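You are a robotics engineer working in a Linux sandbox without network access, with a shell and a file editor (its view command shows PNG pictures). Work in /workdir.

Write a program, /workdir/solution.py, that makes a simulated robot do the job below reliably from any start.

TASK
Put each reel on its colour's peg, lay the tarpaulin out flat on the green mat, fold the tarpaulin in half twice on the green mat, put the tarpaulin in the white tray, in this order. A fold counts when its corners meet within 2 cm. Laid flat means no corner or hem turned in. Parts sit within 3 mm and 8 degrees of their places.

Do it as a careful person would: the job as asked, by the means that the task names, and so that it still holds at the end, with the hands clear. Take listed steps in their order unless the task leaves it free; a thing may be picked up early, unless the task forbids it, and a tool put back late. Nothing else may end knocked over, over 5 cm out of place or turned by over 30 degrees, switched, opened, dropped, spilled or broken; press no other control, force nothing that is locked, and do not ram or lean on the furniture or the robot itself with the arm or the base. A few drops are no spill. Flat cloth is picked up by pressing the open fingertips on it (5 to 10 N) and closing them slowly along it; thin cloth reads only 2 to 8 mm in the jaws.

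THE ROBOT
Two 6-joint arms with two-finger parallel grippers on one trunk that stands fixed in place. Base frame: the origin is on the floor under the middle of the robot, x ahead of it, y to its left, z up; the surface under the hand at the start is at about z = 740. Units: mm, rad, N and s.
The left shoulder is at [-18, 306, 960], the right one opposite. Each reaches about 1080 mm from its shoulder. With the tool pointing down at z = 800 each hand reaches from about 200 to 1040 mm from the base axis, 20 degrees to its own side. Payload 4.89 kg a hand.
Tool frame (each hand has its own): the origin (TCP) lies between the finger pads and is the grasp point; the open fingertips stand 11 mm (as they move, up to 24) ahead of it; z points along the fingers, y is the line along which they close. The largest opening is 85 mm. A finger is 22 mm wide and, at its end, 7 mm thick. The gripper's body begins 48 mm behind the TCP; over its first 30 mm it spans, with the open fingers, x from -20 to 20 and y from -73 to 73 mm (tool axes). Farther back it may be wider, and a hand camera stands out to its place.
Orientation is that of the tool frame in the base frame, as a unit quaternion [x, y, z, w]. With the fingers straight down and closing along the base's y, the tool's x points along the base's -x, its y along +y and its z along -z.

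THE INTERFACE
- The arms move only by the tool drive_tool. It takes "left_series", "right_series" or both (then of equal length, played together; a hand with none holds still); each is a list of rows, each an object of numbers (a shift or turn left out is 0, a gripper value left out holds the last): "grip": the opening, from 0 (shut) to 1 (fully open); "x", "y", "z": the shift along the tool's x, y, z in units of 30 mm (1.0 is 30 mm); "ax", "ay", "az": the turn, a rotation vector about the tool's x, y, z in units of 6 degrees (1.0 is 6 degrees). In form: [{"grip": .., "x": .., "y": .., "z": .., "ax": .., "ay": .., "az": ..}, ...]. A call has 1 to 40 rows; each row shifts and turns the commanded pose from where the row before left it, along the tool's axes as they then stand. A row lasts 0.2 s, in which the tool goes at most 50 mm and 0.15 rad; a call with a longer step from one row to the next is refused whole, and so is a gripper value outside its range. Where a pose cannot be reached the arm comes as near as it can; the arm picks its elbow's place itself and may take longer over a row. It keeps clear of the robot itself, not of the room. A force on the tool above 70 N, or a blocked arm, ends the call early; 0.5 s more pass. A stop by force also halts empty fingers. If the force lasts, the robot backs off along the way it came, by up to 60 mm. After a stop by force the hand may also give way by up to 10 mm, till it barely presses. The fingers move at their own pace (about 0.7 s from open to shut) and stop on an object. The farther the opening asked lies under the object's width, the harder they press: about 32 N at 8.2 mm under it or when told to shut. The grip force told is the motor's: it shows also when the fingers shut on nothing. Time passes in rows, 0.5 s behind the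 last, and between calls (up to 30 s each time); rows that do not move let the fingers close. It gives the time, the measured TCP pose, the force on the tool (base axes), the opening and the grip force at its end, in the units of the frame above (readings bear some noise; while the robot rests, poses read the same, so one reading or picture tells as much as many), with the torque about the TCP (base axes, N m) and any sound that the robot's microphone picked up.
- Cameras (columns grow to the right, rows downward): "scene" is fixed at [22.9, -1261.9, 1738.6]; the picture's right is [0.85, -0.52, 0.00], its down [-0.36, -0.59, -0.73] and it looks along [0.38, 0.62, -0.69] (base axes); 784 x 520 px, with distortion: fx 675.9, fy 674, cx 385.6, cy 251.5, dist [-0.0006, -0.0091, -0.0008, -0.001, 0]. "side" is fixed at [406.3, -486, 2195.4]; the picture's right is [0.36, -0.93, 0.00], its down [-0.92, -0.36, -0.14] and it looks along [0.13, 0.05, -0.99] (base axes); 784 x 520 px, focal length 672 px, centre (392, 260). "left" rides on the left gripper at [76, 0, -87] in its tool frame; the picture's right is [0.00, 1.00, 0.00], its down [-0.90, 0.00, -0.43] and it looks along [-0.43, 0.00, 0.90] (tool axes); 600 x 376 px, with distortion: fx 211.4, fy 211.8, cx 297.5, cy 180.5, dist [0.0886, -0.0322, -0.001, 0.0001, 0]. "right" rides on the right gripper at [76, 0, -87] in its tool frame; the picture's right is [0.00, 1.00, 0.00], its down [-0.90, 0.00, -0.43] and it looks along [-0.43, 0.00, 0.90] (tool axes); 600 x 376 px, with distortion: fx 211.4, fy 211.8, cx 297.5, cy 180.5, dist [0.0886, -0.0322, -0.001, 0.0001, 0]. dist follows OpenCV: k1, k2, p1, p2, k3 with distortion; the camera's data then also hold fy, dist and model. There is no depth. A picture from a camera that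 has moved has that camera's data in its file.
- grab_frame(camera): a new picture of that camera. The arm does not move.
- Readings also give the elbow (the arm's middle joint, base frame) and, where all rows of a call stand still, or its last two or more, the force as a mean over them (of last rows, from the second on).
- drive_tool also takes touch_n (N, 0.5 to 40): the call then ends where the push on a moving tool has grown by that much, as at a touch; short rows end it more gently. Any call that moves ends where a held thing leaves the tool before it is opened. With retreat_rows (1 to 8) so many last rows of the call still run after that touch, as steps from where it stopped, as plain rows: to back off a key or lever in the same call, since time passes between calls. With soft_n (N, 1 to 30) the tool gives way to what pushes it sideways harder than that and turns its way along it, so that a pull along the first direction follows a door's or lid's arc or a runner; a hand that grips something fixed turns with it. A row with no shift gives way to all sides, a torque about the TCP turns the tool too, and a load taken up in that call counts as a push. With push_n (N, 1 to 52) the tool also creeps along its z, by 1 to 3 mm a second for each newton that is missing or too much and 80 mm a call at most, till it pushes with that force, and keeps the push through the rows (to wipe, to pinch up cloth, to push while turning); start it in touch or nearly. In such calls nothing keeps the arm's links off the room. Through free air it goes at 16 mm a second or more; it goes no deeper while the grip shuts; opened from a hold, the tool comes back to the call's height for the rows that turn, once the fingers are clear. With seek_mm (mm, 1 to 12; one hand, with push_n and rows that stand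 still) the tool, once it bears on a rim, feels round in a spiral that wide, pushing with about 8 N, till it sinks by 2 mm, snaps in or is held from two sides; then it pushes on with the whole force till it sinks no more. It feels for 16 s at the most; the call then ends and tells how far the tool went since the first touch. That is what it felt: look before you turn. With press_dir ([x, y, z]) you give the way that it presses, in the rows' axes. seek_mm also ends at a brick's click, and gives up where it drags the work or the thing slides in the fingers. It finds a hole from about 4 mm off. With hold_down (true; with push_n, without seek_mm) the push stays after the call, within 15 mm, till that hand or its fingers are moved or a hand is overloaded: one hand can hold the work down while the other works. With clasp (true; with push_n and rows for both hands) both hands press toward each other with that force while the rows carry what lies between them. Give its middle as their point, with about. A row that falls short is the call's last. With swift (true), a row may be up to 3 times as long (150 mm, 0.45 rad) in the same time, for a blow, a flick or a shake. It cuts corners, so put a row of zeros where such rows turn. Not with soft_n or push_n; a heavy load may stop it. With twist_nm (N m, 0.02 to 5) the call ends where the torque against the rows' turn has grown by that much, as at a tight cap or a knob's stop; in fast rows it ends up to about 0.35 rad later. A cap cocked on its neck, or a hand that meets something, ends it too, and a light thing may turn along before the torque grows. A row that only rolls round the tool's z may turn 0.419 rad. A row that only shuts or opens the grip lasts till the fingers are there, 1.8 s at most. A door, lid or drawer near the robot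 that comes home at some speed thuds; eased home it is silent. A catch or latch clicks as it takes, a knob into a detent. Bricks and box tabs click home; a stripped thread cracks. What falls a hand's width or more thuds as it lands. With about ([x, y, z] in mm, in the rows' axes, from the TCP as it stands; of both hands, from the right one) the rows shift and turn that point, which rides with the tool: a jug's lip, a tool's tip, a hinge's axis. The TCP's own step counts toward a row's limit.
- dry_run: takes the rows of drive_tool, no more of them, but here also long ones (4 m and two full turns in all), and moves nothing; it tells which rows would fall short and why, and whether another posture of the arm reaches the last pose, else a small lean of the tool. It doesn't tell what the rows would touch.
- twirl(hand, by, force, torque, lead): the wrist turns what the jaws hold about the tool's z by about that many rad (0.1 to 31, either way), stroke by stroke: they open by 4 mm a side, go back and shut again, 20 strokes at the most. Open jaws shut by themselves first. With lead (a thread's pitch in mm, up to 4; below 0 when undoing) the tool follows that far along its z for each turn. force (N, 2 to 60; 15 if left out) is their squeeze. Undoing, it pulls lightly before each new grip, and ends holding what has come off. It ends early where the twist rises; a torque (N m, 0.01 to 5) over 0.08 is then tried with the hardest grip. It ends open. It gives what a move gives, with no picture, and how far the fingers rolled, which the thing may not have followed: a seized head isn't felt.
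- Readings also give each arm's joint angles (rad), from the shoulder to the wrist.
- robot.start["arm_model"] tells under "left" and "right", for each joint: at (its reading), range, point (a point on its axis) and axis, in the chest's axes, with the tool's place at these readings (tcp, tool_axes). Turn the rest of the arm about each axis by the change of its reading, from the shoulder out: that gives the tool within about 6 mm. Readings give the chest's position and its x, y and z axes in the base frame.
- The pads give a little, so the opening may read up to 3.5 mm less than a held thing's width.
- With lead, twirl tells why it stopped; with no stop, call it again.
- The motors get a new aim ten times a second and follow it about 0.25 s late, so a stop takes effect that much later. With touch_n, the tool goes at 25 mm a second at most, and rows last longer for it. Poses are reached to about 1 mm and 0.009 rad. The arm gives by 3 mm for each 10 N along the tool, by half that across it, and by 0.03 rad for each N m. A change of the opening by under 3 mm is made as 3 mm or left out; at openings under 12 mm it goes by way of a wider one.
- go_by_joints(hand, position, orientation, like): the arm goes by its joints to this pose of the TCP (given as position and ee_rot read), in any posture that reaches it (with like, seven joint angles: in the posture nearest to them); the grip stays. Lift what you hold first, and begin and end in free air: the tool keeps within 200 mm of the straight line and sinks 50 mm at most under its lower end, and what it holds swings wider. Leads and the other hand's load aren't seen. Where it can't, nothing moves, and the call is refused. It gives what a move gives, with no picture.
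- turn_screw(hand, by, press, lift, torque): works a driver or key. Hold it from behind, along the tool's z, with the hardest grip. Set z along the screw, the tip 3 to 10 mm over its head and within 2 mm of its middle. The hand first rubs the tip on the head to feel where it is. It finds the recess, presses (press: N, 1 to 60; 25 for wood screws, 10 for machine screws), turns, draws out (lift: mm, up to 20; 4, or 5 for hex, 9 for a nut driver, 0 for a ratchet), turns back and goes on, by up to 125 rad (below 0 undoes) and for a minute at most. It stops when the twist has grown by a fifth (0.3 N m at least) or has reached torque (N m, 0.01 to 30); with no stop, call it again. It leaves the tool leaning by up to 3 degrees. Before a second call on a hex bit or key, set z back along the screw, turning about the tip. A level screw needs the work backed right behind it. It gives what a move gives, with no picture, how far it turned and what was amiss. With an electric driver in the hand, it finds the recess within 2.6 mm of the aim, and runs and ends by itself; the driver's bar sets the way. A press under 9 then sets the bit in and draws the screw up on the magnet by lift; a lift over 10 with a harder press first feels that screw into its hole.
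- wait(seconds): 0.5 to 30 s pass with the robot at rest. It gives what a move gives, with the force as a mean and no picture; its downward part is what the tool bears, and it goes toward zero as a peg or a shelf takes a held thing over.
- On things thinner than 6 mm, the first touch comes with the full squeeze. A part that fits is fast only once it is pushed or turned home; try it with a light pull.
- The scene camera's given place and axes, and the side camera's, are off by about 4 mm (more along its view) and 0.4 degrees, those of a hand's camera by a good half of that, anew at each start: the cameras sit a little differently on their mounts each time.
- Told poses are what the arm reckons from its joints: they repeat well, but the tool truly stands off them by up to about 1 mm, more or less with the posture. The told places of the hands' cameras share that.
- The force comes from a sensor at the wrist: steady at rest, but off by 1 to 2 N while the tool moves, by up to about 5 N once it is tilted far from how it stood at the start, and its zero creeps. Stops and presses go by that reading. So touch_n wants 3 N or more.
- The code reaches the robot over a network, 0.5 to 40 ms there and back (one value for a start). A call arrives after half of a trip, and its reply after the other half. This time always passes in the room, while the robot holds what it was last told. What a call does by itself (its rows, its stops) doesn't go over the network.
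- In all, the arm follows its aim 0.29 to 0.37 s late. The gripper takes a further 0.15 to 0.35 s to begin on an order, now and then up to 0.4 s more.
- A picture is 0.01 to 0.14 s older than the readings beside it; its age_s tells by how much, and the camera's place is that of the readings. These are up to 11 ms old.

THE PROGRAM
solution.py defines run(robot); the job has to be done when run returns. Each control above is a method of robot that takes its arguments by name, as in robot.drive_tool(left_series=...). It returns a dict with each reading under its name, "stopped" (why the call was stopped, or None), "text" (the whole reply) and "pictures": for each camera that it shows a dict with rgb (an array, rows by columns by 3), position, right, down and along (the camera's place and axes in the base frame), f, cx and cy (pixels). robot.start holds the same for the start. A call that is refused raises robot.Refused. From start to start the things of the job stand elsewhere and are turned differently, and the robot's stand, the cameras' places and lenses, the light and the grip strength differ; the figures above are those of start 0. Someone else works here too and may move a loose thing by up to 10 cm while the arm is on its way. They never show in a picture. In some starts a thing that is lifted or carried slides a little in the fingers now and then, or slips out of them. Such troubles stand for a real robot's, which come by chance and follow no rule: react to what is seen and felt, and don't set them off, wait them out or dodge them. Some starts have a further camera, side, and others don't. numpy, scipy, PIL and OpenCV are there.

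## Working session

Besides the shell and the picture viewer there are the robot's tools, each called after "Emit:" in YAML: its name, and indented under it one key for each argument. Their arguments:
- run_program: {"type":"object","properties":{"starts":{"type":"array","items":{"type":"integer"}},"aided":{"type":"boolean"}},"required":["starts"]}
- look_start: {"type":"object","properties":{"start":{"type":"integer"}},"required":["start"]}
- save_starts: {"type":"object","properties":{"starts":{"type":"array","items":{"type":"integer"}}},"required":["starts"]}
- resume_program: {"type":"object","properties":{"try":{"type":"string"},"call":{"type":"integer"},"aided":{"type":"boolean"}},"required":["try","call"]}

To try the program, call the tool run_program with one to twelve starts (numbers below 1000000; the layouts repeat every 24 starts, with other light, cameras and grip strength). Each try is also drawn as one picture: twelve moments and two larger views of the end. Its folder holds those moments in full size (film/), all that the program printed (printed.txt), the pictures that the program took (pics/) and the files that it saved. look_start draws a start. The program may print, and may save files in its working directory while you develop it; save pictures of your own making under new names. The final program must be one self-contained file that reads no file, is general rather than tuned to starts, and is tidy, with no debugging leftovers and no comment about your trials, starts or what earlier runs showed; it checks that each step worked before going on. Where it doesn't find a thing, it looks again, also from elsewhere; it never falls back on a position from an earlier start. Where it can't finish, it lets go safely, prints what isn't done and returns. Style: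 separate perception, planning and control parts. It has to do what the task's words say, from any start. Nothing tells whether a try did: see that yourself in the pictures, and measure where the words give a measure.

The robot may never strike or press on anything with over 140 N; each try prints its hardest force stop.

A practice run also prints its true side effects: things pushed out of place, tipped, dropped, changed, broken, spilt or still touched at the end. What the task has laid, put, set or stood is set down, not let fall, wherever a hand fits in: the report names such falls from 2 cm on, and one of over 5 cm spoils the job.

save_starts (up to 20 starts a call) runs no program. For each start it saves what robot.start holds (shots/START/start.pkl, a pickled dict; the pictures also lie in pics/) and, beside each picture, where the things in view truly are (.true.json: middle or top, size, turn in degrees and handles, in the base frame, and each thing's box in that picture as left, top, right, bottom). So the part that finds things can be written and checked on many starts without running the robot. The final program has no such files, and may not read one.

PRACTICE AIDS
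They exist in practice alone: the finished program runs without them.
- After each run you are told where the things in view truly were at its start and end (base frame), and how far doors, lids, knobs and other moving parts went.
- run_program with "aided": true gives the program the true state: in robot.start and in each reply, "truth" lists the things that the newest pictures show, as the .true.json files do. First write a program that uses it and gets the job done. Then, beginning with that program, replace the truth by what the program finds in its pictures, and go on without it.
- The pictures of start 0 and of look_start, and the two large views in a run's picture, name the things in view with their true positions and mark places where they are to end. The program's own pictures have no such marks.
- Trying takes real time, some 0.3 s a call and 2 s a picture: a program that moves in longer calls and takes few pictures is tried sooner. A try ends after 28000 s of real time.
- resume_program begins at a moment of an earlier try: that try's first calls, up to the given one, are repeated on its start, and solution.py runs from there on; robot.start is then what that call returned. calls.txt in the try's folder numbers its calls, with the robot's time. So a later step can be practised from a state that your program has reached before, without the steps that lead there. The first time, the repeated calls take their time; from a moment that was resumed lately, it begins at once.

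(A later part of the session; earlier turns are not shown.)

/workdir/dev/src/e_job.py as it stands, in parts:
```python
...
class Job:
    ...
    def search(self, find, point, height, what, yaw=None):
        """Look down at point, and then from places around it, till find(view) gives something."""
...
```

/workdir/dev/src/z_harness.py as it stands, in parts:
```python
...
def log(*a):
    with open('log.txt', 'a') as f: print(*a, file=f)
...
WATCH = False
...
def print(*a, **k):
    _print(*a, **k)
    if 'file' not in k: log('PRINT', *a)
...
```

Emit:
run_program:
  starts: [0,1,3,4,7,8,10,11,14,18,22,23]
  aided: true

```text
start 0: the program ran to its end; ended at 239 s after 138 calls; force stops 0; side effects: none; picture: runs/016_start0/film.png
truly, at the start (base frame, mm): red strap reel middle [610.0, -623.0, 755.0], turned -151.0 degrees; yellow strap reel middle [541.0, -532.0, 755.0], turned -167.0 degrees; green strap reel middle [606.0, -323.0, 755.0], turned -153.0 degrees; black strap reel middle [485.0, -445.0, 755.0], turned 73.0 degrees; tarpaulin middle [882.0, -227.0, 741.0], its own corners [[1109.0, -261.0, 745.0], [856.0, -9.0, 743.0], [664.0, -189.0, 745.0], [917.0, -445.0, 741.0]], 100% lying open; green mat top [636.0, -438.0, 742.0], turned -135.0 degrees; white tray top [430.0, -706.0, 745.0], turned -135.0 degrees; white tray middle [403.0, -679.0, 758.0], turned -135.0 degrees; bearing packet middle [308.0, -810.0, 749.0], turned -141.0 degrees; spare servo middle [232.0, -733.0, 750.0], turned -127.0 degrees; spares box left side middle [231.0, -849.0, 741.0], turned to -0.0 degrees (shut 90.0, open 0.0); spares box left back ear middle [293.0, -912.0, 741.0], turned to 0.0 degrees (shut 90.0, open 0.0); spares box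 left front ear middle [168.0, -786.0, 741.0], turned to -0.0 degrees (shut 90.0, open 0.0)
truly, at the end (base frame, mm): red strap reel middle [366.0, -538.0, 758.0], turned -150.0 degrees; yellow strap reel middle [331.0, -572.0, 758.0], turned -168.0 degrees; green strap reel middle [296.0, -607.0, 758.0], turned -151.0 degrees; black strap reel middle [262.0, -642.0, 758.0], turned 73.0 degrees; tarpaulin middle [598.0, -395.0, 751.0], its own corners [[484.0, -386.0, 743.0], [496.0, -398.0, 745.0], [490.0, -392.0, 743.0], [561.0, -317.0, 743.0]], 25% lying open; green mat top [636.0, -438.0, 742.0], turned -135.0 degrees; white tray top [430.0, -705.0, 745.0], turned -135.0 degrees; white tray middle [403.0, -679.0, 758.0], turned -135.0 degrees
truly, parts that move: spares box left side turns from 90 (shut) to 0 (open) degrees: -0 at the start, -0 to -0 on the way, -0 at the end; spares box left back ear turns from 90 (shut) to 0 (open) degrees: 0 at the start, 0 to 0 on the way, 0 at the end; spares box left front ear turns from 90 (shut) to 0 (open) degrees: -0 at the start, -0 to -0 on the way, -0 at the end; spares box inner wall turns from 90 (shut) to 0 (open) degrees: -0 at the start, -0 to -0 on the way, -0 at the end; spares box wall top turns from 90 (shut) to 0 (open) degrees: -0 at the start, -0 to -0 on the way, -0 at the end; spares box front wall turns from 90 (shut) to 0 (open) degrees: -0 at the start, -0 to -0 on the way, -0 at the end; spares box left lid wing turns from 90 (shut) to 0 (open) degrees: 0 at the start, 0 to 0 on the way, 0 at the end
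Done.

start 1: the program ran to its end; ended at 215 s after 126 calls; force stops 0; side effects: none; picture: runs/016_start1/film.png
truly, at the start (base frame, mm): red strap reel middle [747.0, 151.0, 755.0], turned 56.0 degrees; yellow strap reel middle [865.0, 43.0, 755.0], turned 118.0 degrees; green strap reel middle [790.0, 273.0, 755.0], turned -120.0 degrees; black strap reel middle [780.0, 67.0, 755.0], turned -90.0 degrees; tarpaulin middle [736.0, 522.0, 741.0], its own corners [[909.0, 647.0, 710.0], [563.0, 647.0, 757.0], [560.0, 387.0, 742.0], [919.0, 401.0, 743.0]], 98% lying open; green mat top [760.0, 190.0, 742.0], turned -90.0 degrees; white tray top [803.0, -145.0, 745.0], turned -90.0 degrees; spare servo middle [682.0, -305.0, 750.0], turned -82.0 degrees; white tray middle [765.0, -145.0, 758.0], turned -90.0 degrees; spares box left front ear middle [675.0, -387.0, 741.0], turned to -0.0 degrees (shut 90.0, open 0.0); bearing packet middle [790.0, -305.0, 749.0], turned -96.0 degrees; spares box left side middle [764.0, -387.0, 741.0], turned to -0.0 degrees (shut 90.0, open 0.0); spares box inner wall middle [616.0, -500.0, 741.0], turned to -0.0 degrees (shut 90.0, open 0.0)
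truly, at the end (base frame, mm): red strap reel middle [639.0, -73.0, 758.0], turned 55.0 degrees; yellow strap reel middle [639.0, -122.0, 758.0], turned 117.0 degrees; green strap reel middle [639.0, -171.0, 758.0], turned -120.0 degrees; black strap reel middle [639.0, -220.0, 758.0], turned -89.0 degrees; tarpaulin middle [670.0, 161.0, 745.0], its own corners [[743.0, 249.0, 743.0], [728.0, 248.0, 747.0], [731.0, 244.0, 743.0], [744.0, 234.0, 743.0]], 27% lying open; green mat top [760.0, 190.0, 742.0], turned -90.0 degrees; white tray top [803.0, -145.0, 745.0], turned -90.0 degrees
truly, parts that move: spares box left front ear turns from 90 (shut) to 0 (open) degrees: -0 at the start, -0 to -0 on the way, -0 at the end; spares box left side turns from 90 (shut) to 0 (open) degrees: -0 at the start, -0 to -0 on the way, -0 at the end; spares box inner wall turns from 90 (shut) to 0 (open) degrees: -0 at the start, -0 to -0 on the way, -0 at the end; spares box wall top turns from 90 (shut) to 0 (open) degrees: -0 at the start, -0 to -0 on the way, -0 at the end; spares box front wall turns from 90 (shut) to 0 (open) degrees: -0 at the start, -0 to -0 on the way, -0 at the end; spares box left back ear turns from 90 (shut) to 0 (open) degrees: 0 at the start, 0 to 0 on the way, 0 at the end; spares box left lid wing turns from 90 (shut) to 0 (open) degrees: 0 at the start, 0 to 0 on the way, 0 at the end
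Done.

start 3: the program ran to its end; ended at 486 s after 210 calls; force stops 0; side effects: none; picture: runs/016_start3/film.png
truly, at the start (base frame, mm): red strap reel middle [677.0, 112.0, 755.0], turned 63.0 degrees; yellow strap reel middle [624.0, 169.0, 755.0], turned -133.0 degrees; green strap reel middle [589.0, 241.0, 755.0], turned 76.0 degrees; black strap reel middle [775.0, 117.0, 755.0], turned 178.0 degrees; tarpaulin middle [675.0, 570.0, 742.0], its own corners [[857.0, 699.0, 756.0], [510.0, 697.0, 743.0], [494.0, 439.0, 742.0], [854.0, 441.0, 744.0]], 100% lying open; green mat top [710.0, 240.0, 742.0], turned -90.0 degrees; white tray top [753.0, -95.0, 745.0], turned -90.0 degrees; white tray middle [715.0, -95.0, 758.0], turned -90.0 degrees; spare servo middle [632.0, -255.0, 750.0], turned -82.0 degrees; bearing packet middle [740.0, -255.0, 749.0], turned -96.0 degrees; spares box left front ear middle [625.0, -337.0, 741.0], turned to -0.0 degrees (shut 90.0, open 0.0); spares box left side middle [714.0, -337.0, 741.0], turned to -0.0 degrees (shut 90.0, open 0.0)
truly, at the end (base frame, mm): red strap reel middle [590.0, -22.0, 758.0], turned 59.0 degrees; yellow strap reel middle [590.0, -71.0, 758.0], turned -134.0 degrees; green strap reel middle [590.0, -120.0, 758.0], turned 76.0 degrees; black strap reel middle [590.0, -168.0, 758.0], turned 178.0 degrees; tarpaulin middle [683.0, 137.0, 751.0], its own corners [[768.0, 217.0, 743.0], [758.0, 214.0, 745.0], [696.0, 223.0, 743.0], [754.0, 204.0, 743.0]], 26% lying open; green mat top [710.0, 240.0, 742.0], turned -90.0 degrees; white tray top [753.0, -95.0, 745.0], turned -90.0 degrees; spare servo middle [632.0, -255.0, 750.0], turned -82.0 degrees;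 spares box left front ear middle [625.0, -337.0, 741.0], turned to -0.0 degrees (shut 90.0, open 0.0)
truly, parts that move: spares box left front ear turns from 90 (shut) to 0 (open) degrees: -0 at the start, -0 to -0 on the way, -0 at the end; spares box left side turns from 90 (shut) to 0 (open) degrees: -0 at the start, -0 to -0 on the way, -0 at the end; spares box inner wall turns from 90 (shut) to 0 (open) degrees: -0 at the start, -0 to -0 on the way, -0 at the end; spares box wall top turns from 90 (shut) to 0 (open) degrees: -0 at the start, -0 to -0 on the way, -0 at the end; spares box front wall turns from 90 (shut) to 0 (open) degrees: -0 at the start, -0 to -0 on the way, -0 at the end; spares box left back ear turns from 90 (shut) to 0 (open) degrees: 0 at the start, 0 to 0 on the way, 0 at the end; spares box left lid wing turns from 90 (shut) to 0 (open) degrees: 0 at the start, 0 to 0 on the way, 0 at the end; spares box right front ear turns from 90 (shut) to 0 (open) degrees: -0 at the start, -0 to -0 on the way, -0 at the end
The red reel: it is no longer where it was seen.
Done.

start 4: the program ran to its end; ended at 242 s after 140 calls; force stops 0; side effects: none; picture: runs/016_start4/film.png
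truly, at the start (base frame, mm): red strap reel middle [800.0, 205.0, 755.0], turned 14.0 degrees; yellow strap reel middle [726.0, 212.0, 755.0], turned -153.0 degrees; green strap reel middle [841.0, 105.0, 755.0], turned 78.0 degrees; black strap reel middle [631.0, 281.0, 755.0], turned 128.0 degrees; tarpaulin middle [714.0, 602.0, 741.0], its own corners [[901.0, 741.0, 738.0], [541.0, 741.0, 739.0], [532.0, 471.0, 744.0], [893.0, 472.0, 743.0]], 100% lying open; green mat top [710.0, 290.0, 742.0], turned -90.0 degrees; white tray top [753.0, -45.0, 745.0], turned -90.0 degrees; white tray middle [715.0, -45.0, 758.0], turned -90.0 degrees; spare servo middle [632.0, -205.0, 750.0], turned -82.0 degrees; bearing packet middle [740.0, -205.0, 749.0], turned -96.0 degrees; spares box left front ear middle [625.0, -287.0, 741.0], turned to -0.0 degrees (shut 90.0, open 0.0); spares box left side middle [714.0, -287.0, 741.0], turned to -0.0 degrees (shut 90.0, open 0.0); spares box left back ear middle [802.0, -287.0, 741.0], turned to 0.0 degrees (shut 90.0, open 0.0); spares box front wall middle [625.0, -400.0, 741.0], turned to -0.0 degrees (shut 90.0, open 0.0); spares box wall top middle [595.0, -400.0, 741.0], turned to -0.0 degrees (shut 90.0, open 0.0); spares box inner wall middle [566.0, -400.0, 741.0], turned to -0.0 degrees (shut 90.0, open 0.0)
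truly, at the end (base frame, mm): red strap reel middle [590.0, 29.0, 758.0], turned 15.0 degrees; yellow strap reel middle [590.0, -20.0, 758.0], turned 162.0 degrees; green strap reel middle [590.0, -69.0, 758.0], turned 74.0 degrees; black strap reel middle [590.0, -118.0, 758.0], turned 126.0 degrees; tarpaulin middle [666.0, 183.0, 746.0], its own corners [[739.0, 272.0, 747.0], [725.0, 266.0, 748.0], [726.0, 273.0, 743.0], [732.0, 262.0, 745.0]], 27% lying open; green mat top [710.0, 290.0, 742.0], turned -90.0 degrees; white tray top [753.0, -45.0, 745.0], turned -90.0 degrees; spare servo middle [632.0, -205.0, 750.0], turned -82.0 degrees; spares box left front ear middle [625.0, -287.0, 741.0], turned to -0.0 degrees (shut 90.0, open 0.0)
truly, parts that move: spares box left front ear turns from 90 (shut) to 0 (open) degrees: -0 at the start, -0 to -0 on the way, -0 at the end; spares box left side turns from 90 (shut) to 0 (open) degrees: -0 at the start, -0 to -0 on the way, -0 at the end; spares box left back ear turns from 90 (shut) to 0 (open) degrees: 0 at the start, 0 to 0 on the way, 0 at the end; spares box front wall turns from 90 (shut) to 0 (open) degrees: -0 at the start, -0 to -0 on the way, -0 at the end; spares box wall top turns from 90 (shut) to 0 (open) degrees: -0 at the start, -0 to -0 on the way, -0 at the end; spares box inner wall turns from 90 (shut) to 0 (open) degrees: -0 at the start, -0 to -0 on the way, -0 at the end; spares box left lid wing turns from 90 (shut) to 0 (open) degrees: 0 at the start, 0 to 0 on the way, 0 at the end
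The black reel: the fingers missed it.
The green reel: it slipped out of the fingers.
Done.

start 7: the program ran to its end; ended at 214 s after 131 calls; force stops 0; side effects: none; picture: runs/016_start7/film.png
truly, at the start (base frame, mm): red strap reel middle [814.0, 46.0, 755.0], turned 126.0 degrees; yellow strap reel middle [698.0, 188.0, 755.0], turned 93.0 degrees; green strap reel middle [709.0, 120.0, 755.0], turned 126.0 degrees; black strap reel middle [641.0, 100.0, 755.0], turned -12.0 degrees; tarpaulin middle [796.0, 516.0, 741.0], its own corners [[959.0, 640.0, 723.0], [620.0, 648.0, 740.0], [621.0, 378.0, 744.0], [980.0, 396.0, 741.0]], 100% lying open; green mat top [760.0, 190.0, 742.0], turned -90.0 degrees; white tray top [803.0, -145.0, 745.0], turned -90.0 degrees; white tray middle [765.0, -145.0, 758.0], turned -90.0 degrees; spare servo middle [682.0, -305.0, 750.0], turned -82.0 degrees
truly, at the end (base frame, mm): red strap reel middle [640.0, -72.0, 758.0], turned 126.0 degrees; yellow strap reel middle [641.0, -121.0, 758.0], turned 93.0 degrees; green strap reel middle [639.0, -169.0, 758.0], turned 126.0 degrees; black strap reel middle [640.0, -219.0, 758.0], turned 17.0 degrees; tarpaulin middle [671.0, 147.0, 746.0], its own corners [[740.0, 240.0, 745.0], [727.0, 236.0, 746.0], [720.0, 239.0, 743.0], [737.0, 224.0, 743.0]], 27% lying open; green mat top [760.0, 190.0, 742.0], turned -90.0 degrees; white tray top [803.0, -145.0, 745.0], turned -90.0 degrees
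truly, parts that move: spares box left front ear turns from 90 (shut) to 0 (open) degrees: -0 at the start, -0 to -0 on the way, -0 at the end; spares box left side turns from 90 (shut) to 0 (open) degrees: -0 at the start, -0 to -0 on the way, -0 at the end; spares box inner wall turns from 90 (shut) to 0 (open) degrees: -0 at the start, -0 to -0 on the way, -0 at the end; spares box wall top turns from 90 (shut) to 0 (open) degrees: -0 at the start, -0 to -0 on the way, -0 at the end; spares box front wall turns from 90 (shut) to 0 (open) degrees: -0 at the start, -0 to -0 on the way, -0 at the end; spares box left back ear turns from 90 (shut) to 0 (open) degrees: 0 at the start, 0 to 0 on the way, 0 at the end; spares box left lid wing turns from 90 (shut) to 0 (open) degrees: 0 at the start, 0 to 0 on the way, 0 at the end
Done.

start 8: the program ran to its end; ended at 558 s after 219 calls; force stops 0; side effects: none; picture: runs/016_start8/film.png
truly, at the start (base frame, mm): red strap reel middle [565.0, 50.0, 755.0], turned -35.0 degrees; yellow strap reel middle [624.0, 30.0, 755.0], turned 26.0 degrees; green strap reel middle [508.0, 64.0, 755.0], turned -41.0 degrees; black strap reel middle [523.0, 129.0, 755.0], turned -4.0 degrees; tarpaulin middle [512.0, 474.0, 741.0], its own corners [[688.0, 596.0, 727.0], [359.0, 597.0, 713.0], [326.0, 350.0, 738.0], [687.0, 342.0, 744.0]], 98% lying open; green mat top [560.0, 140.0, 742.0], turned -90.0 degrees; white tray top [603.0, -195.0, 745.0], turned -90.0 degrees; white tray middle [565.0, -195.0, 758.0], turned -90.0 degrees; bearing packet middle [590.0, -355.0, 749.0], turned -96.0 degrees; spare servo middle [483.0, -354.0, 750.0], turned -82.0 degrees
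truly, at the end (base frame, mm): red strap reel middle [440.0, -122.0, 758.0], turned -36.0 degrees; yellow strap reel middle [441.0, -171.0, 758.0], turned -18.0 degrees; green strap reel middle [440.0, -219.0, 758.0], turned -85.0 degrees; black strap reel middle [440.0, -269.0, 758.0], turned -4.0 degrees; tarpaulin middle [580.0, 128.0, 747.0], its own corners [[684.0, 233.0, 743.0], [690.0, 198.0, 744.0], [480.0, 213.0, 745.0], [468.0, 209.0, 743.0]], 44% lying open; green mat top [560.0, 140.0, 742.0], turned -90.0 degrees; white tray top [603.0, -195.0, 745.0], turned -90.0 degrees; white tray middle [565.0, -195.0, 758.0], turned -90.0 degrees; spare servo middle [483.0, -354.0, 750.0], turned -82.0 degrees; bearing packet middle [590.0, -355.0, 749.0], turned -96.0 degrees; spares box left front ear middle [475.0, -437.0, 741.0], turned to -0.0 degrees (shut 90.0, open 0.0)
truly, parts that move: spares box left front ear turns from 90 (shut) to 0 (open) degrees: -0 at the start, -0 to -0 on the way, -0 at the end; spares box left side turns from 90 (shut) to 0 (open) degrees: -0 at the start, -0 to -0 on the way, -0 at the end; spares box inner wall turns from 90 (shut) to 0 (open) degrees: -0 at the start, -0 to -0 on the way, -0 at the end; spares box wall top turns from 90 (shut) to 0 (open) degrees: -0 at the start, -0 to -0 on the way, -0 at the end; spares box front wall turns from 90 (shut) to 0 (open) degrees: -0 at the start, -0 to -0 on the way, -0 at the end; spares box left back ear turns from 90 (shut) to 0 (open) degrees: 0 at the start, 0 to 0 on the way, 0 at the end; spares box left lid wing turns from 90 (shut) to 0 (open) degrees: 0 at the start, 0 to 0 on the way, 0 at the end; spares box right front ear turns from 90 (shut) to 0 (open)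 degrees: -0 at the start, -0 to -0 on the way, -0 at the end
Stopped: the hands got no even hold of the tarpaulin.
Not done: the second fold; the tarpaulin in the tray.

start 10: the program ran to its end; ended at 296 s after 175 calls; force stops 0; side effects: none; picture: runs/016_start10/film.png
truly, at the start (base frame, mm): red strap reel middle [689.0, 93.0, 755.0], turned 13.0 degrees; yellow strap reel middle [779.0, 223.0, 755.0], turned -94.0 degrees; green strap reel middle [794.0, 128.0, 755.0], turned 144.0 degrees; black strap reel middle [714.0, 148.0, 755.0], turned -67.0 degrees; tarpaulin middle [719.0, 521.0, 741.0], its own corners [[893.0, 642.0, 715.0], [558.0, 648.0, 764.0], [538.0, 392.0, 745.0], [899.0, 396.0, 743.0]], 98% lying open; green mat top [710.0, 190.0, 742.0], turned -90.0 degrees; white tray top [753.0, -145.0, 745.0], turned -90.0 degrees; white tray middle [715.0, -145.0, 758.0], turned -90.0 degrees; spare servo middle [632.0, -305.0, 750.0], turned -82.0 degrees
truly, at the end (base frame, mm): red strap reel middle [583.0, -54.0, 758.0], turned 13.0 degrees; yellow strap reel middle [583.0, -102.0, 758.0], turned -74.0 degrees; green strap reel middle [584.0, -152.0, 758.0], turned 140.0 degrees; black strap reel middle [583.0, -201.0, 758.0], turned -62.0 degrees; tarpaulin middle [661.0, 171.0, 746.0], its own corners [[731.0, 259.0, 744.0], [730.0, 254.0, 746.0], [702.0, 277.0, 743.0], [727.0, 241.0, 743.0]], 28% lying open; green mat top [710.0, 190.0, 742.0], turned -90.0 degrees; white tray top [746.0, -128.0, 745.0], turned -90.0 degrees; spare servo middle [632.0, -305.0, 750.0], turned -82.0 degrees
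truly, parts that move: spares box left front ear turns from 90 (shut) to 0 (open) degrees: -0 at the start, -0 to -0 on the way, -0 at the end; spares box left side turns from 90 (shut) to 0 (open) degrees: -0 at the start, -0 to -0 on the way, -0 at the end; spares box inner wall turns from 90 (shut) to 0 (open) degrees: -0 at the start, -0 to -0 on the way, -0 at the end; spares box wall top turns from 90 (shut) to 0 (open) degrees: -0 at the start, -0 to -0 on the way, -0 at the end; spares box front wall turns from 90 (shut) to 0 (open) degrees: -0 at the start, -0 to -0 on the way, -0 at the end; spares box left back ear turns from 90 (shut) to 0 (open) degrees: 0 at the start, 0 to 0 on the way, 0 at the end; spares box left lid wing turns from 90 (shut) to 0 (open) degrees: 0 at the start, 0 to 0 on the way, 0 at the end; spares box right side turns from 90 (shut) to 0 (open) degrees: -0 at the start, -0 to -0 on the way, -0 at the end
The yellow reel: stopped in row 9 (left hand): the held thing left the tool; the commanded pose is now the measured one.
The yellow reel: the fingers missed it.
The yellow reel: the fingers missed it.
The yellow reel: the fingers missed it.
The yellow reel: it slipped out of the fingers.
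Done.

start 11: the program ran to its end; ended at 229 s after 135 calls; force stops 0; side effects: none; picture: runs/016_start11/film.png
truly, at the start (base frame, mm): red strap reel middle [861.0, 227.0, 755.0], turned 114.0 degrees; yellow strap reel middle [831.0, 55.0, 755.0], turned -160.0 degrees; green strap reel middle [770.0, 235.0, 755.0], turned -39.0 degrees; black strap reel middle [821.0, 147.0, 755.0], turned 113.0 degrees; tarpaulin middle [860.0, 553.0, 741.0], its own corners [[1050.0, 689.0, 740.0], [690.0, 696.0, 736.0], [675.0, 426.0, 744.0], [1036.0, 419.0, 741.0]], 100% lying open; green mat top [810.0, 240.0, 742.0], turned -90.0 degrees; white tray top [853.0, -95.0, 745.0], turned -90.0 degrees; white tray middle [815.0, -95.0, 758.0], turned -90.0 degrees; spare servo middle [732.0, -255.0, 750.0], turned -82.0 degrees; spares box left front ear middle [725.0, -337.0, 741.0], turned to -0.0 degrees (shut 90.0, open 0.0); bearing packet middle [840.0, -255.0, 749.0], turned -96.0 degrees
truly, at the end (base frame, mm): red strap reel middle [690.0, -23.0, 758.0], turned 99.0 degrees; yellow strap reel middle [690.0, -73.0, 758.0], turned -161.0 degrees; green strap reel middle [690.0, -122.0, 758.0], turned -43.0 degrees; black strap reel middle [690.0, -171.0, 758.0], turned 113.0 degrees; tarpaulin middle [736.0, 160.0, 747.0], its own corners [[816.0, 245.0, 743.0], [801.0, 245.0, 745.0], [791.0, 251.0, 743.0], [803.0, 230.0, 743.0]], 27% lying open; green mat top [810.0, 240.0, 742.0], turned -90.0 degrees; white tray top [853.0, -96.0, 745.0], turned -90.0 degrees
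truly, parts that move: spares box left front ear turns from 90 (shut) to 0 (open) degrees: -0 at the start, -0 to -0 on the way, -0 at the end; spares box left side turns from 90 (shut) to 0 (open) degrees: -0 at the start, -0 to -0 on the way, -0 at the end; spares box inner wall turns from 90 (shut) to 0 (open) degrees: -0 at the start, -0 to -0 on the way, -0 at the end; spares box wall top turns from 90 (shut) to 0 (open) degrees: -0 at the start, -0 to -0 on the way, -0 at the end; spares box front wall turns from 90 (shut) to 0 (open) degrees: -0 at the start, -0 to -0 on the way, -0 at the end; spares box left back ear turns from 90 (shut) to 0 (open) degrees: 0 at the start, 0 to 0 on the way, 0 at the end; spares box left lid wing turns from 90 (shut) to 0 (open) degrees: 0 at the start, 0 to 0 on the way, 0 at the end
Done.

start 14: the program ran to its end; ended at 226 s after 138 calls; force stops 0; side effects: none; picture: runs/016_start14/film.png
truly, at the start (base frame, mm): red strap reel middle [715.0, -22.0, 755.0], turned -157.0 degrees; yellow strap reel middle [448.0, 1.0, 755.0], turned 14.0 degrees; green strap reel middle [564.0, 137.0, 755.0], turned -129.0 degrees; black strap reel middle [570.0, 60.0, 755.0], turned -123.0 degrees; tarpaulin middle [517.0, 470.0, 741.0], its own corners [[692.0, 598.0, 719.0], [354.0, 599.0, 764.0], [335.0, 341.0, 741.0], [695.0, 341.0, 744.0]], 100% lying open; green mat top [560.0, 140.0, 742.0], turned -90.0 degrees; white tray top [603.0, -195.0, 745.0], turned -90.0 degrees; white tray middle [565.0, -195.0, 758.0], turned -90.0 degrees; bearing packet middle [590.0, -355.0, 749.0], turned -96.0 degrees; spare servo middle [482.0, -355.0, 750.0], turned -82.0 degrees
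truly, at the end (base frame, mm): red strap reel middle [440.0, -122.0, 758.0], turned -157.0 degrees; yellow strap reel middle [440.0, -170.0, 758.0], turned 14.0 degrees; green strap reel middle [440.0, -220.0, 758.0], turned -129.0 degrees; black strap reel middle [439.0, -268.0, 758.0], turned -123.0 degrees; tarpaulin middle [537.0, 119.0, 746.0], its own corners [[588.0, 216.0, 745.0], [605.0, 202.0, 745.0], [607.0, 205.0, 743.0], [588.0, 158.0, 743.0]], 29% lying open; green mat top [560.0, 140.0, 742.0], turned -90.0 degrees; white tray top [603.0, -195.0, 745.0], turned -90.0 degrees; white tray middle [565.0, -195.0, 758.0], turned -90.0 degrees; spare servo middle [482.0, -355.0, 750.0], turned -82.0 degrees
truly, parts that move: spares box left front ear turns from 90 (shut) to 0 (open) degrees: -0 at the start, -0 to -0 on the way, -0 at the end; spares box left side turns from 90 (shut) to 0 (open) degrees: -0 at the start, -0 to -0 on the way, -0 at the end; spares box inner wall turns from 90 (shut) to 0 (open) degrees: -0 at the start, -0 to -0 on the way, -0 at the end; spares box wall top turns from 90 (shut) to 0 (open) degrees: -0 at the start, -0 to -0 on the way, -0 at the end; spares box front wall turns from 90 (shut) to 0 (open) degrees: -0 at the start, -0 to -0 on the way, -0 at the end; spares box left back ear turns from 90 (shut) to 0 (open) degrees: 0 at the start, 0 to 0 on the way, 0 at the end; spares box left lid wing turns from 90 (shut) to 0 (open) degrees: 0 at the start, 0 to 0 on the way, 0 at the end; spares box right front ear turns from 90 (shut) to 0 (open) degrees: -0 at the start, -0 to -0 on the way, -0 at the end
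Done.

start 18: the program ran to its end; ended at 236 s after 133 calls; force stops 0; side effects: none; picture: runs/016_start18/film.png
truly, at the start (base frame, mm): red strap reel middle [677.0, 11.0, 755.0], turned -164.0 degrees; yellow strap reel middle [828.0, 92.0, 755.0], turned -38.0 degrees; green strap reel middle [839.0, -38.0, 755.0], turned -46.0 degrees; black strap reel middle [705.0, 187.0, 755.0], turned -73.0 degrees; tarpaulin middle [768.0, 454.0, 741.0], its own corners [[971.0, 567.0, 741.0], [628.0, 599.0, 763.0], [570.0, 350.0, 744.0], [927.0, 301.0, 741.0]], 100% lying open; green mat top [710.0, 140.0, 742.0], turned -90.0 degrees; white tray top [753.0, -195.0, 745.0], turned -90.0 degrees; white tray middle [715.0, -195.0, 758.0], turned -90.0 degrees; spare servo middle [632.0, -355.0, 750.0], turned -82.0 degrees; bearing packet middle [740.0, -355.0, 749.0], turned -96.0 degrees; spares box left front ear middle [625.0, -437.0, 741.0], turned to -0.0 degrees (shut 90.0, open 0.0); spares box left side middle [714.0, -437.0, 741.0], turned to -0.0 degrees (shut 90.0, open 0.0)
truly, at the end (base frame, mm): red strap reel middle [590.0, -121.0, 758.0], turned -164.0 degrees; yellow strap reel middle [590.0, -171.0, 758.0], turned -38.0 degrees; green strap reel middle [590.0, -219.0, 758.0], turned -61.0 degrees; black strap reel middle [590.0, -268.0, 758.0], turned -73.0 degrees; tarpaulin middle [682.0, 102.0, 748.0], its own corners [[795.0, 147.0, 743.0], [737.0, 196.0, 744.0], [738.0, 190.0, 743.0], [731.0, 141.0, 743.0]], 31% lying open; green mat top [710.0, 140.0, 742.0], turned -90.0 degrees; white tray top [753.0, -195.0, 745.0], turned -90.0 degrees; spare servo middle [632.0, -355.0, 750.0], turned -82.0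 degrees
truly, parts that move: spares box left front ear turns from 90 (shut) to 0 (open) degrees: -0 at the start, -0 to -0 on the way, -0 at the end; spares box left side turns from 90 (shut) to 0 (open) degrees: -0 at the start, -0 to -0 on the way, -0 at the end; spares box inner wall turns from 90 (shut) to 0 (open) degrees: -0 at the start, -0 to -0 on the way, -0 at the end; spares box wall top turns from 90 (shut) to 0 (open) degrees: -0 at the start, -0 to -0 on the way, -0 at the end; spares box front wall turns from 90 (shut) to 0 (open) degrees: -0 at the start, -0 to -0 on the way, -0 at the end; spares box left back ear turns from 90 (shut) to 0 (open) degrees: 0 at the start, 0 to 0 on the way, 0 at the end; spares box left lid wing turns from 90 (shut) to 0 (open) degrees: 0 at the start, 0 to 0 on the way, 0 at the end; spares box right front ear turns from 90 (shut) to 0 (open) degrees: -0 at the start, -0 to -0 on the way, -0 at the end
Done.

start 22: the program ran to its end; ended at 217 s after 126 calls; force stops 0; side effects: none; picture: runs/016_start22/film.png
truly, at the start (base frame, mm): red strap reel middle [743.0, 178.0, 755.0], turned 76.0 degrees; yellow strap reel middle [728.0, 97.0, 755.0], turned 140.0 degrees; green strap reel middle [783.0, 64.0, 755.0], turned -169.0 degrees; black strap reel middle [654.0, 146.0, 755.0], turned 61.0 degrees; tarpaulin middle [685.0, 523.0, 741.0], its own corners [[866.0, 649.0, 760.0], [516.0, 649.0, 720.0], [506.0, 390.0, 746.0], [864.0, 396.0, 741.0]], 99% lying open; green mat top [660.0, 190.0, 742.0], turned -90.0 degrees; white tray top [703.0, -145.0, 745.0], turned -90.0 degrees; white tray middle [665.0, -145.0, 758.0], turned -90.0 degrees; bearing packet middle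 [690.0, -305.0, 749.0], turned -96.0 degrees; spare servo middle [582.0, -305.0, 750.0], turned -82.0 degrees; spares box left side middle [664.0, -387.0, 741.0], turned to -0.0 degrees (shut 90.0, open 0.0); spares box left front ear middle [575.0, -387.0, 741.0], turned to -0.0 degrees (shut 90.0, open 0.0); spares box left back ear middle [752.0, -387.0, 741.0], turned to 0.0 degrees (shut 90.0, open 0.0); spares box left lid wing middle [842.0, -397.0, 741.0], turned to 0.0 degrees (shut 90.0, open 0.0)
truly, at the end (base frame, mm): red strap reel middle [540.0, -72.0, 758.0], turned 76.0 degrees; yellow strap reel middle [540.0, -122.0, 758.0], turned 139.0 degrees; green strap reel middle [540.0, -169.0, 758.0], turned 162.0 degrees; black strap reel middle [540.0, -220.0, 758.0], turned 61.0 degrees; tarpaulin middle [644.0, 166.0, 745.0], its own corners [[725.0, 243.0, 743.0], [710.0, 244.0, 750.0], [702.0, 256.0, 743.0], [704.0, 251.0, 745.0]], 28% lying open; green mat top [660.0, 190.0, 742.0], turned -90.0 degrees; white tray top [703.0, -145.0, 745.0], turned -90.0 degrees; spare servo middle [582.0, -305.0, 750.0], turned -82.0 degrees; white tray middle [665.0, -145.0, 758.0], turned -90.0 degrees
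truly, parts that move: spares box left side turns from 90 (shut) to 0 (open) degrees: -0 at the start, -0 to -0 on the way, -0 at the end; spares box left front ear turns from 90 (shut) to 0 (open) degrees: -0 at the start, -0 to -0 on the way, -0 at the end; spares box left back ear turns from 90 (shut) to 0 (open) degrees: 0 at the start, 0 to 0 on the way, 0 at the end; spares box left lid wing turns from 90 (shut) to 0 (open) degrees: 0 at the start, 0 to 0 on the way, 0 at the end; spares box inner wall turns from 90 (shut) to 0 (open) degrees: -0 at the start, -0 to -0 on the way, -0 at the end; spares box wall top turns from 90 (shut) to 0 (open) degrees: -0 at the start, -0 to -0 on the way, -0 at the end; spares box front wall turns from 90 (shut) to 0 (open) degrees: -0 at the start, -0 to -0 on the way, -0 at the end; spares box right front ear turns from 90 (shut) to 0 (open) degrees: -0 at the start, -0 to -0 on the way, -0 at the end
Done.

start 23: the program ran to its end; ended at 213 s after 127 calls; force stops 0; side effects: none; picture: runs/016_start23/film.png
truly, at the start (base frame, mm): red strap reel middle [778.0, 66.0, 755.0], turned -133.0 degrees; yellow strap reel middle [866.0, 92.0, 755.0], turned 13.0 degrees; green strap reel middle [810.0, 181.0, 755.0], turned 76.0 degrees; black strap reel middle [829.0, 263.0, 755.0], turned 41.0 degrees; tarpaulin middle [824.0, 571.0, 741.0], its own corners [[1013.0, 699.0, 754.0], [662.0, 697.0, 740.0], [637.0, 450.0, 744.0], [998.0, 434.0, 742.0]], 100% lying open; green mat top [810.0, 240.0, 742.0], turned -90.0 degrees; white tray top [853.0, -95.0, 745.0], turned -90.0 degrees; white tray middle [815.0, -95.0, 758.0], turned -90.0 degrees; spare servo middle [732.0, -255.0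, 750.0], turned -82.0 degrees
truly, at the end (base frame, mm): red strap reel middle [690.0, -21.0, 758.0], turned -134.0 degrees; yellow strap reel middle [690.0, -70.0, 758.0], turned 14.0 degrees; green strap reel middle [690.0, -119.0, 758.0], turned 76.0 degrees; black strap reel middle [691.0, -169.0, 758.0], turned 42.0 degrees; tarpaulin middle [727.0, 163.0, 747.0], its own corners [[819.0, 225.0, 744.0], [801.0, 250.0, 743.0], [775.0, 269.0, 743.0], [809.0, 206.0, 743.0]], 30% lying open; green mat top [810.0, 240.0, 742.0], turned -90.0 degrees; white tray top [853.0, -95.0, 745.0], turned -90.0 degrees
truly, parts that move: spares box left front ear turns from 90 (shut) to 0 (open) degrees: -0 at the start, -0 to -0 on the way, -0 at the end; spares box left side turns from 90 (shut) to 0 (open) degrees: -0 at the start, -0 to -0 on the way, -0 at the end; spares box inner wall turns from 90 (shut) to 0 (open) degrees: -0 at the start, -0 to -0 on the way, -0 at the end; spares box wall top turns from 90 (shut) to 0 (open) degrees: -0 at the start, -0 to -0 on the way, -0 at the end; spares box front wall turns from 90 (shut) to 0 (open) degrees: -0 at the start, -0 to -0 on the way, -0 at the end; spares box left back ear turns from 90 (shut) to 0 (open) degrees: 0 at the start, 0 to 0 on the way, 0 at the end; spares box left lid wing turns from 90 (shut) to 0 (open) degrees: 0 at the start, 0 to 0 on the way, 0 at the end
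Done.
```

```bash
cd /workdir && cat > dev/tents.py <<'EOF'
import sys,re,glob,json,numpy as np
ds=sys.argv[1:] if '_' in sys.argv[1] else sorted(glob.glob(f'runs/{sys.argv[1]}_*'),key=lambda d:int(d.split('start')[1]))
for d in ds:
    d=d.replace('runs/',''); n=0; press=''; done=set()
    for l in open(f'runs/{d}/log.txt'):
        if l.startswith('LAYOUT'): print('==',d,re.sub(r"[{}']|FOLD_|WATCH.{8}|\.0\b",'',l[l.index('{'):l.index('}')]))
        elif l.startswith('SLIDE'): n+=1
        elif l.startswith('PRESS'):
            press=' '.join(f"F{float(f.split(',')[2]):.0f} T{float(t.split(',')[0]):.0f}" for f,t in re.findall(r"\(array\(\[(.*?)\]\), array\(\[(.*?)\]\)",l))
        elif l.startswith('PINCH'):
            m=re.findall(r"'(\w)\w+': \(array\(\[.*?\]\), (\S+), array\(\[(.*?)\]\), (\S+), array\(\[(.*?)\]\)",l)
            pin=press+' '+' '.join(f"l{abs(complex(*map(float,le.split(',')))):.0f} o{o}" for h,y,le,o,t in m)
            if 'False' in l: print('   miss',pin)
        elif l.startswith('TAUT'): taut=round(float(l.split()[1]))
        elif l.startswith('TENT'):
            print(f'  f{int(l[5])+1} s{n}',pin,'t',taut,re.sub(r'\.\d|,','',l[12:l.index('true')]),end=' -> '); n=0
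        elif l.startswith('TARP'):
            tag=l.split()[1]
            if tag in('f1','f2','f3') and tag not in done:
                done.add(tag); print('top',l.split('top ')[1][:3],re.sub(r"[{}',:]",'',l[l.index('{'):].strip()))
        elif l.startswith(('PRINT','CRASH','RESCUE')) and 'Done.' not in l: print('   ',l.strip()[:110])
EOF
python3 dev/tents.py 016; grep CWD runs/016_start1/log.txt
```

```text
== 016_start0  INSETS: (14, 28), OPENINGS: (54, 66), FORCES: (12, 8)
  f1 s1 F13 T53 F15 T155 l1 o2.9 l0 o2.4 t 4 [[-8 -4] [-7 9]]  -> top 761 01 [3 -15 -1] 23 [-2 16 -2] MAX 16.2
  f2 s2 F8 T79 F8 T-67 l1 o8.4 l1 o3.6 t 2 [[-4 1] [-17 -16]]  -> top 769 01 [-12 12 -2] 02 [-6 6 0] 12 [6 -6 2] MAX 17.1
== 016_start1  INSETS: (9, 18), OPENINGS: (42, 48), FORCES: (7, 8)
  f1 s1 F6 T-138 F6 T201 l1 o2.6 l1 o2.6 t 3 [[-4 -3] [-3 3]]  -> top 757 01 [8 4 -2] 23 [-4 3 3] MAX 9.2
  f2 s0 F9 T20 F7 T-90 l0 o9.3 l0 o3.5 t 2 [[4 -6] [6 -14]]  -> top 760 01 [15 1 -4] 02 [12 5 0] 03 [-1 15 0] 12 [-3 4 4] 13 [-16 14 4] 23 [-13 10 0] MAX 21.6
== 016_start3  INSETS: (9, 28), OPENINGS: (42, 66), FORCES: (7, 24)
    PRINT The red reel: it is no longer where it was seen.
  f1 s1 F6 T142 F7 T39 l0 o2.5 l0 o2.5 t 3 [[-8 1] [-7 1]]  -> top 758 01 [13 2 -2] 23 [-8 4 2] MAX 13.3
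  f2 s5 F21 T160 F18 T-238 l0 o4.8 l0 o4.0 t 2 [[-4 6] [-7 -17]]  -> top 779 01 [10 3 -2] 02 [72 -6 0] 03 [14 13 0] 12 [62 -9 2] 13 [4 10 2] 23 [-58 19 0] MAX 72.2
== 016_start4  INSETS: (14, 28), OPENINGS: (42, 66), FORCES: (12, 15)
    PRINT The black reel: the fingers missed it.
    PRINT The green reel: it slipped out of the fingers.
  f1 s1 F15 T148 F12 T92 l0 o2.3 l1 o6.9 t 2 [[-6 -7] [-7 4]]  -> top 758 01 [10 3 -2] 23 [-8 3 2] MAX 10.6
  f2 s0 F19 T282 F13 T-105 l0 o7.6 l0 o4.0 t 1 [[2 2] [8 -18]]  -> top 766 01 [14 6 -1] 02 [13 -1 4] 03 [7 10 2] 12 [-1 -7 5] 13 [-7 4 3] 23 [-6 11 -2] MAX 15.3
== 016_start7  INSETS: (14, 18), OPENINGS: (42, 48), FORCES: (12, 24)
  f1 s2 F13 T-263 F15 T-36 l1 o2.4 l1 o2.9 t 3 [[-5 -4] [-10 6]]  -> top 758 01 [8 2 -2] 23 [-9 7 3] MAX 11.8
  f2 s0 F21 T217 F19 T-180 l0 o6.1 l0 o4.0 t 1 [[2 0] [12 -10]]  -> top 762 01 [13 4 -1] 02 [20 1 2] 03 [3 16 2] 12 [7 -3 3] 13 [-10 12 3] 23 [-17 15 0] MAX 22.7
== 016_start8  INSETS: (9, 18), OPENINGS: (54, 66), FORCES: (12, 24)
  f1 s1 F16 T98 F18 T409 l0 o2.5 l0 o2.5 t 7 None  -> top 758 01 [-12 34 0] 23 [10 7 1] MAX 36.1
    PRINT Stopped: the hands got no even hold of the tarpaulin.
    PRINT Not done: the second fold; the tarpaulin in the tray.
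== 016_start10  INSETS: (14, 28), OPENINGS: (54, 48), FORCES: (7, 24)
    PRINT The yellow reel: stopped in row 9 (left hand): the held thing left the tool; the commanded pose is now t
    PRINT The yellow reel: the fingers missed it.
    PRINT The yellow reel: the fingers missed it.
    PRINT The yellow reel: the fingers missed it.
    PRINT The yellow reel: it slipped out of the fingers.
  f1 s1 F6 T-38 F4 T20 l0 o2.6 l0 o10.2 t 7 [[3 -5] [4 22]]  -> top 757 01 [-3 0 -1] 23 [2 22 0] MAX 22.1
  f2 s0 F22 T440 F19 T-121 l0 o3.8 l0 o3.2 t 0 [[-11 20] [-2 -5]]  -> top 763 01 [1 5 -2] 02 [29 -18 1] 03 [4 18 1] 12 [28 -23 3] 13 [3 13 3] 23 [-25 36 0] MAX 43.8
== 016_start11  INSETS: (9, 18), OPENINGS: (54, 66), FORCES: (12, 15)
  f1 s2 F11 T-40 F14 T92 l3 o8.3 l3 o2.4 t 6 None  -> top 766 01 [2 4 -2] 23 [-1 13 2] MAX 13.2
  f2 s0 F16 T251 F16 T20 l0 o4.0 l3 o4.5 t 1 [[-3 13] [4 -26]]  -> top 773 01 [15 0 -2] 02 [25 -6 0] 03 [13 15 0] 12 [10 -6 2] 13 [-2 15 2] 23 [-12 21 0] MAX 25.7
== 016_start14  INSETS: (14, 28), OPENINGS: (54, 48), FORCES: (7, 8)
  f1 s1 F8 T97 F8 T31 l0 o2.8 l0 o2.8 t 4 [[14 -16] [12 7]]  -> top 764 01 [-21 10 0] 23 [21 36 0] MAX 41.7
  f2 s1 F9 T-47 F8 T-119 l0 o8.4 l0 o8.8 t 3 [[2 -19] [20 -21]]  -> top 762 01 [-17 14 0] 02 [-19 11 2] 03 [0 58 2] 12 [-2 -3 2] 13 [17 44 2] 23 [19 47 0] MAX 58.0
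== 016_start18  INSETS: (9, 28), OPENINGS: (42, 48), FORCES: (12, 15)
  f1 s1 F17 T-116 F17 T228 l0 o7.2 l0 o6.4 t 4 [[-8 -4] [-8 2]]  -> top 758 01 [11 5 -2] 23 [-8 5 2] MAX 12.2
  f2 s0 F21 T388 F19 T-323 l0 o10.0 l0 o4.8 t 2 [[-3 -2] [12 -21]]  -> top 775 01 [58 -49 -1] 02 [57 -43 0] 03 [64 6 0] 12 [-1 6 1] 13 [6 55 1] 23 [7 49 0] MAX 75.9
== 016_start22  INSETS: (14, 18), OPENINGS: (42, 66), FORCES: (7, 8)
  f1 s1 F8 T60 F3 T120 l0 o2.4 l0 o7.2 t 4 [[-8 -12] [-10 3]]  -> top 757 01 [10 2 1] 23 [-9 3 3] MAX 10.2
  f2 s0 F8 T111 F8 T-79 l0 o8.0 l0 o9.6 t 2 [[-5 10] [-6 -6]]  -> top 756 01 [15 -1 -7] 02 [23 -13 0] 03 [21 -8 -2] 12 [8 -12 7] 13 [6 -7 5] 23 [-2 5 -2] MAX 26.4
== 016_start23  INSETS: (9, 18), OPENINGS: (54, 48), FORCES: (7, 15)
  f1 s1 F6 T-234 F5 T58 l2 o8.8 l3 o10.9 t 4 None  -> top 759 01 [2 -4 0] 23 [0 27 0] MAX 27.0
  f2 s0 F16 T196 F15 T-222 l0 o2.4 l2 o6.8 t 4 [[-11 13] [2 -19]]  -> top 768 01 [18 -25 1] 02 [44 -44 1] 03 [10 19 1] 12 [26 -19 0] 13 [-8 44 0] 23 [-34 63 0] MAX 71.6
CWD /workdir/runs/016_start1
```

```bash
cd /workdir && python3 - <<'EOF'
import re,json,numpy as np
np.set_printoptions(precision=0,suppress=True,linewidth=200)
for s in (1,4,7,22,18,3):
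    L=open(f'runs/016_start{s}/log.txt').read().split('\n')
    i=max(k for k,l in enumerate(L) if l.startswith('TENT 1'))
    pre=[l for l in L[:i] if l.startswith('TARP f1')][-1]
    print(s,'before',pre[pre.index('{'):][:60]); print('  tent',np.array(json.loads(re.search(r'true (\[\[.*?\]\])',L[i]).group(1))).round().astype(int).tolist())
    for l in L[i:]:
        if l.startswith('TARP'): print('  ',l[5:l.index('top')])
EOF
S=300 python3 dev/sheets.py 4 400 16_1:-2,-1 16_4:-2,-1 16_7:-2,-1 16_22:-2,-1 16_18:-2,-1 16_3:-2,-1
```

```text
1 before {'01': [8, 4, -2], '23': [-4, 3, 3]} MAX 9.2
  tent [[160, -106, 1], [155, -97, 3], [157, 107, 4], [155, 105, 1]]
   hang [[793, 247, 745], [792, 246, 762], [772, 245, 754], [777, 236, 743]] 
   down [[743, 249, 743], [729, 248, 747], [731, 244, 743], [744, 234, 743]] 
   f2 [[743, 249, 743], [728, 248, 747], [731, 244, 743], [744, 234, 743]] 
4 before {'01': [10, 3, -2], '23': [-8, 3, 2]} MAX 10.6
  tent [[157, -99, 1], [154, -82, 3], [156, 95, 4], [152, 90, 1]]
   hang [[800, 272, 752], [798, 265, 765], [782, 272, 757], [792, 261, 755]] 
   down [[738, 273, 747], [724, 267, 748], [725, 275, 743], [730, 264, 745]] 
   f2 [[739, 272, 747], [725, 266, 748], [726, 273, 743], [732, 262, 745]] 
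7 before {'01': [8, 2, -2], '23': [-9, 7, 3]} MAX 11.8
  tent [[159, -110, 3], [156, -97, 3], [158, 108, 4], [151, 108, 1]]
   hang [[804, 239, 751], [809, 237, 765], [785, 239, 759], [793, 221, 748]] 
   down [[739, 238, 745], [726, 235, 746], [720, 238, 743], [737, 223, 743]] 
   f2 [[740, 240, 745], [727, 236, 746], [720, 239, 743], [737, 224, 743]] 
22 before {'01': [10, 2, 1], '23': [-9, 3, 3]} MAX 10.2
  tent [[156, -105, 5], [153, -96, 3], [163, 97, 4], [160, 91, 1]]
   hang [[757, 236, 743], [775, 238, 757], [749, 253, 758], [755, 247, 758]] 
   down [[723, 243, 743], [708, 244, 750], [700, 256, 743], [702, 251, 745]] 
   f2 [[725, 243, 743], [710, 244, 750], [702, 256, 743], [704, 251, 745]] 
18 before {'01': [11, 5, -2], '23': [-8, 5, 2]} MAX 12.2
  tent [[140, -110, 1], [139, -95, 2], [143, 112, 3], [137, 105, 1]]
   hang [[817, 169, 743], [819, 194, 766], [779, 200, 755], [762, 155, 743]] 
   down [[794, 145, 743], [737, 195, 744], [738, 189, 743], [731, 140, 743]] 
   f2 [[795, 147, 743], [737, 196, 744], [738, 190, 743], [731, 141, 743]] 
3 before {'01': [9, 7, -2], '23': [-11, -3, 3]} MAX 11.8
  tent [[141, -109, 1], [136, -100, 3], [144, 101, 4], [147, 92, 1]]
   hang [[801, 219, 743], [820, 217, 754], [782, 224, 754], [801, 217, 752]] 
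   down [[766, 216, 743], [755, 213, 746], [695, 224, 743], [753, 204, 743]] 
   f2 [[768, 217, 743], [758, 214, 745], [696, 223, 743], [754, 204, 743]] 
```

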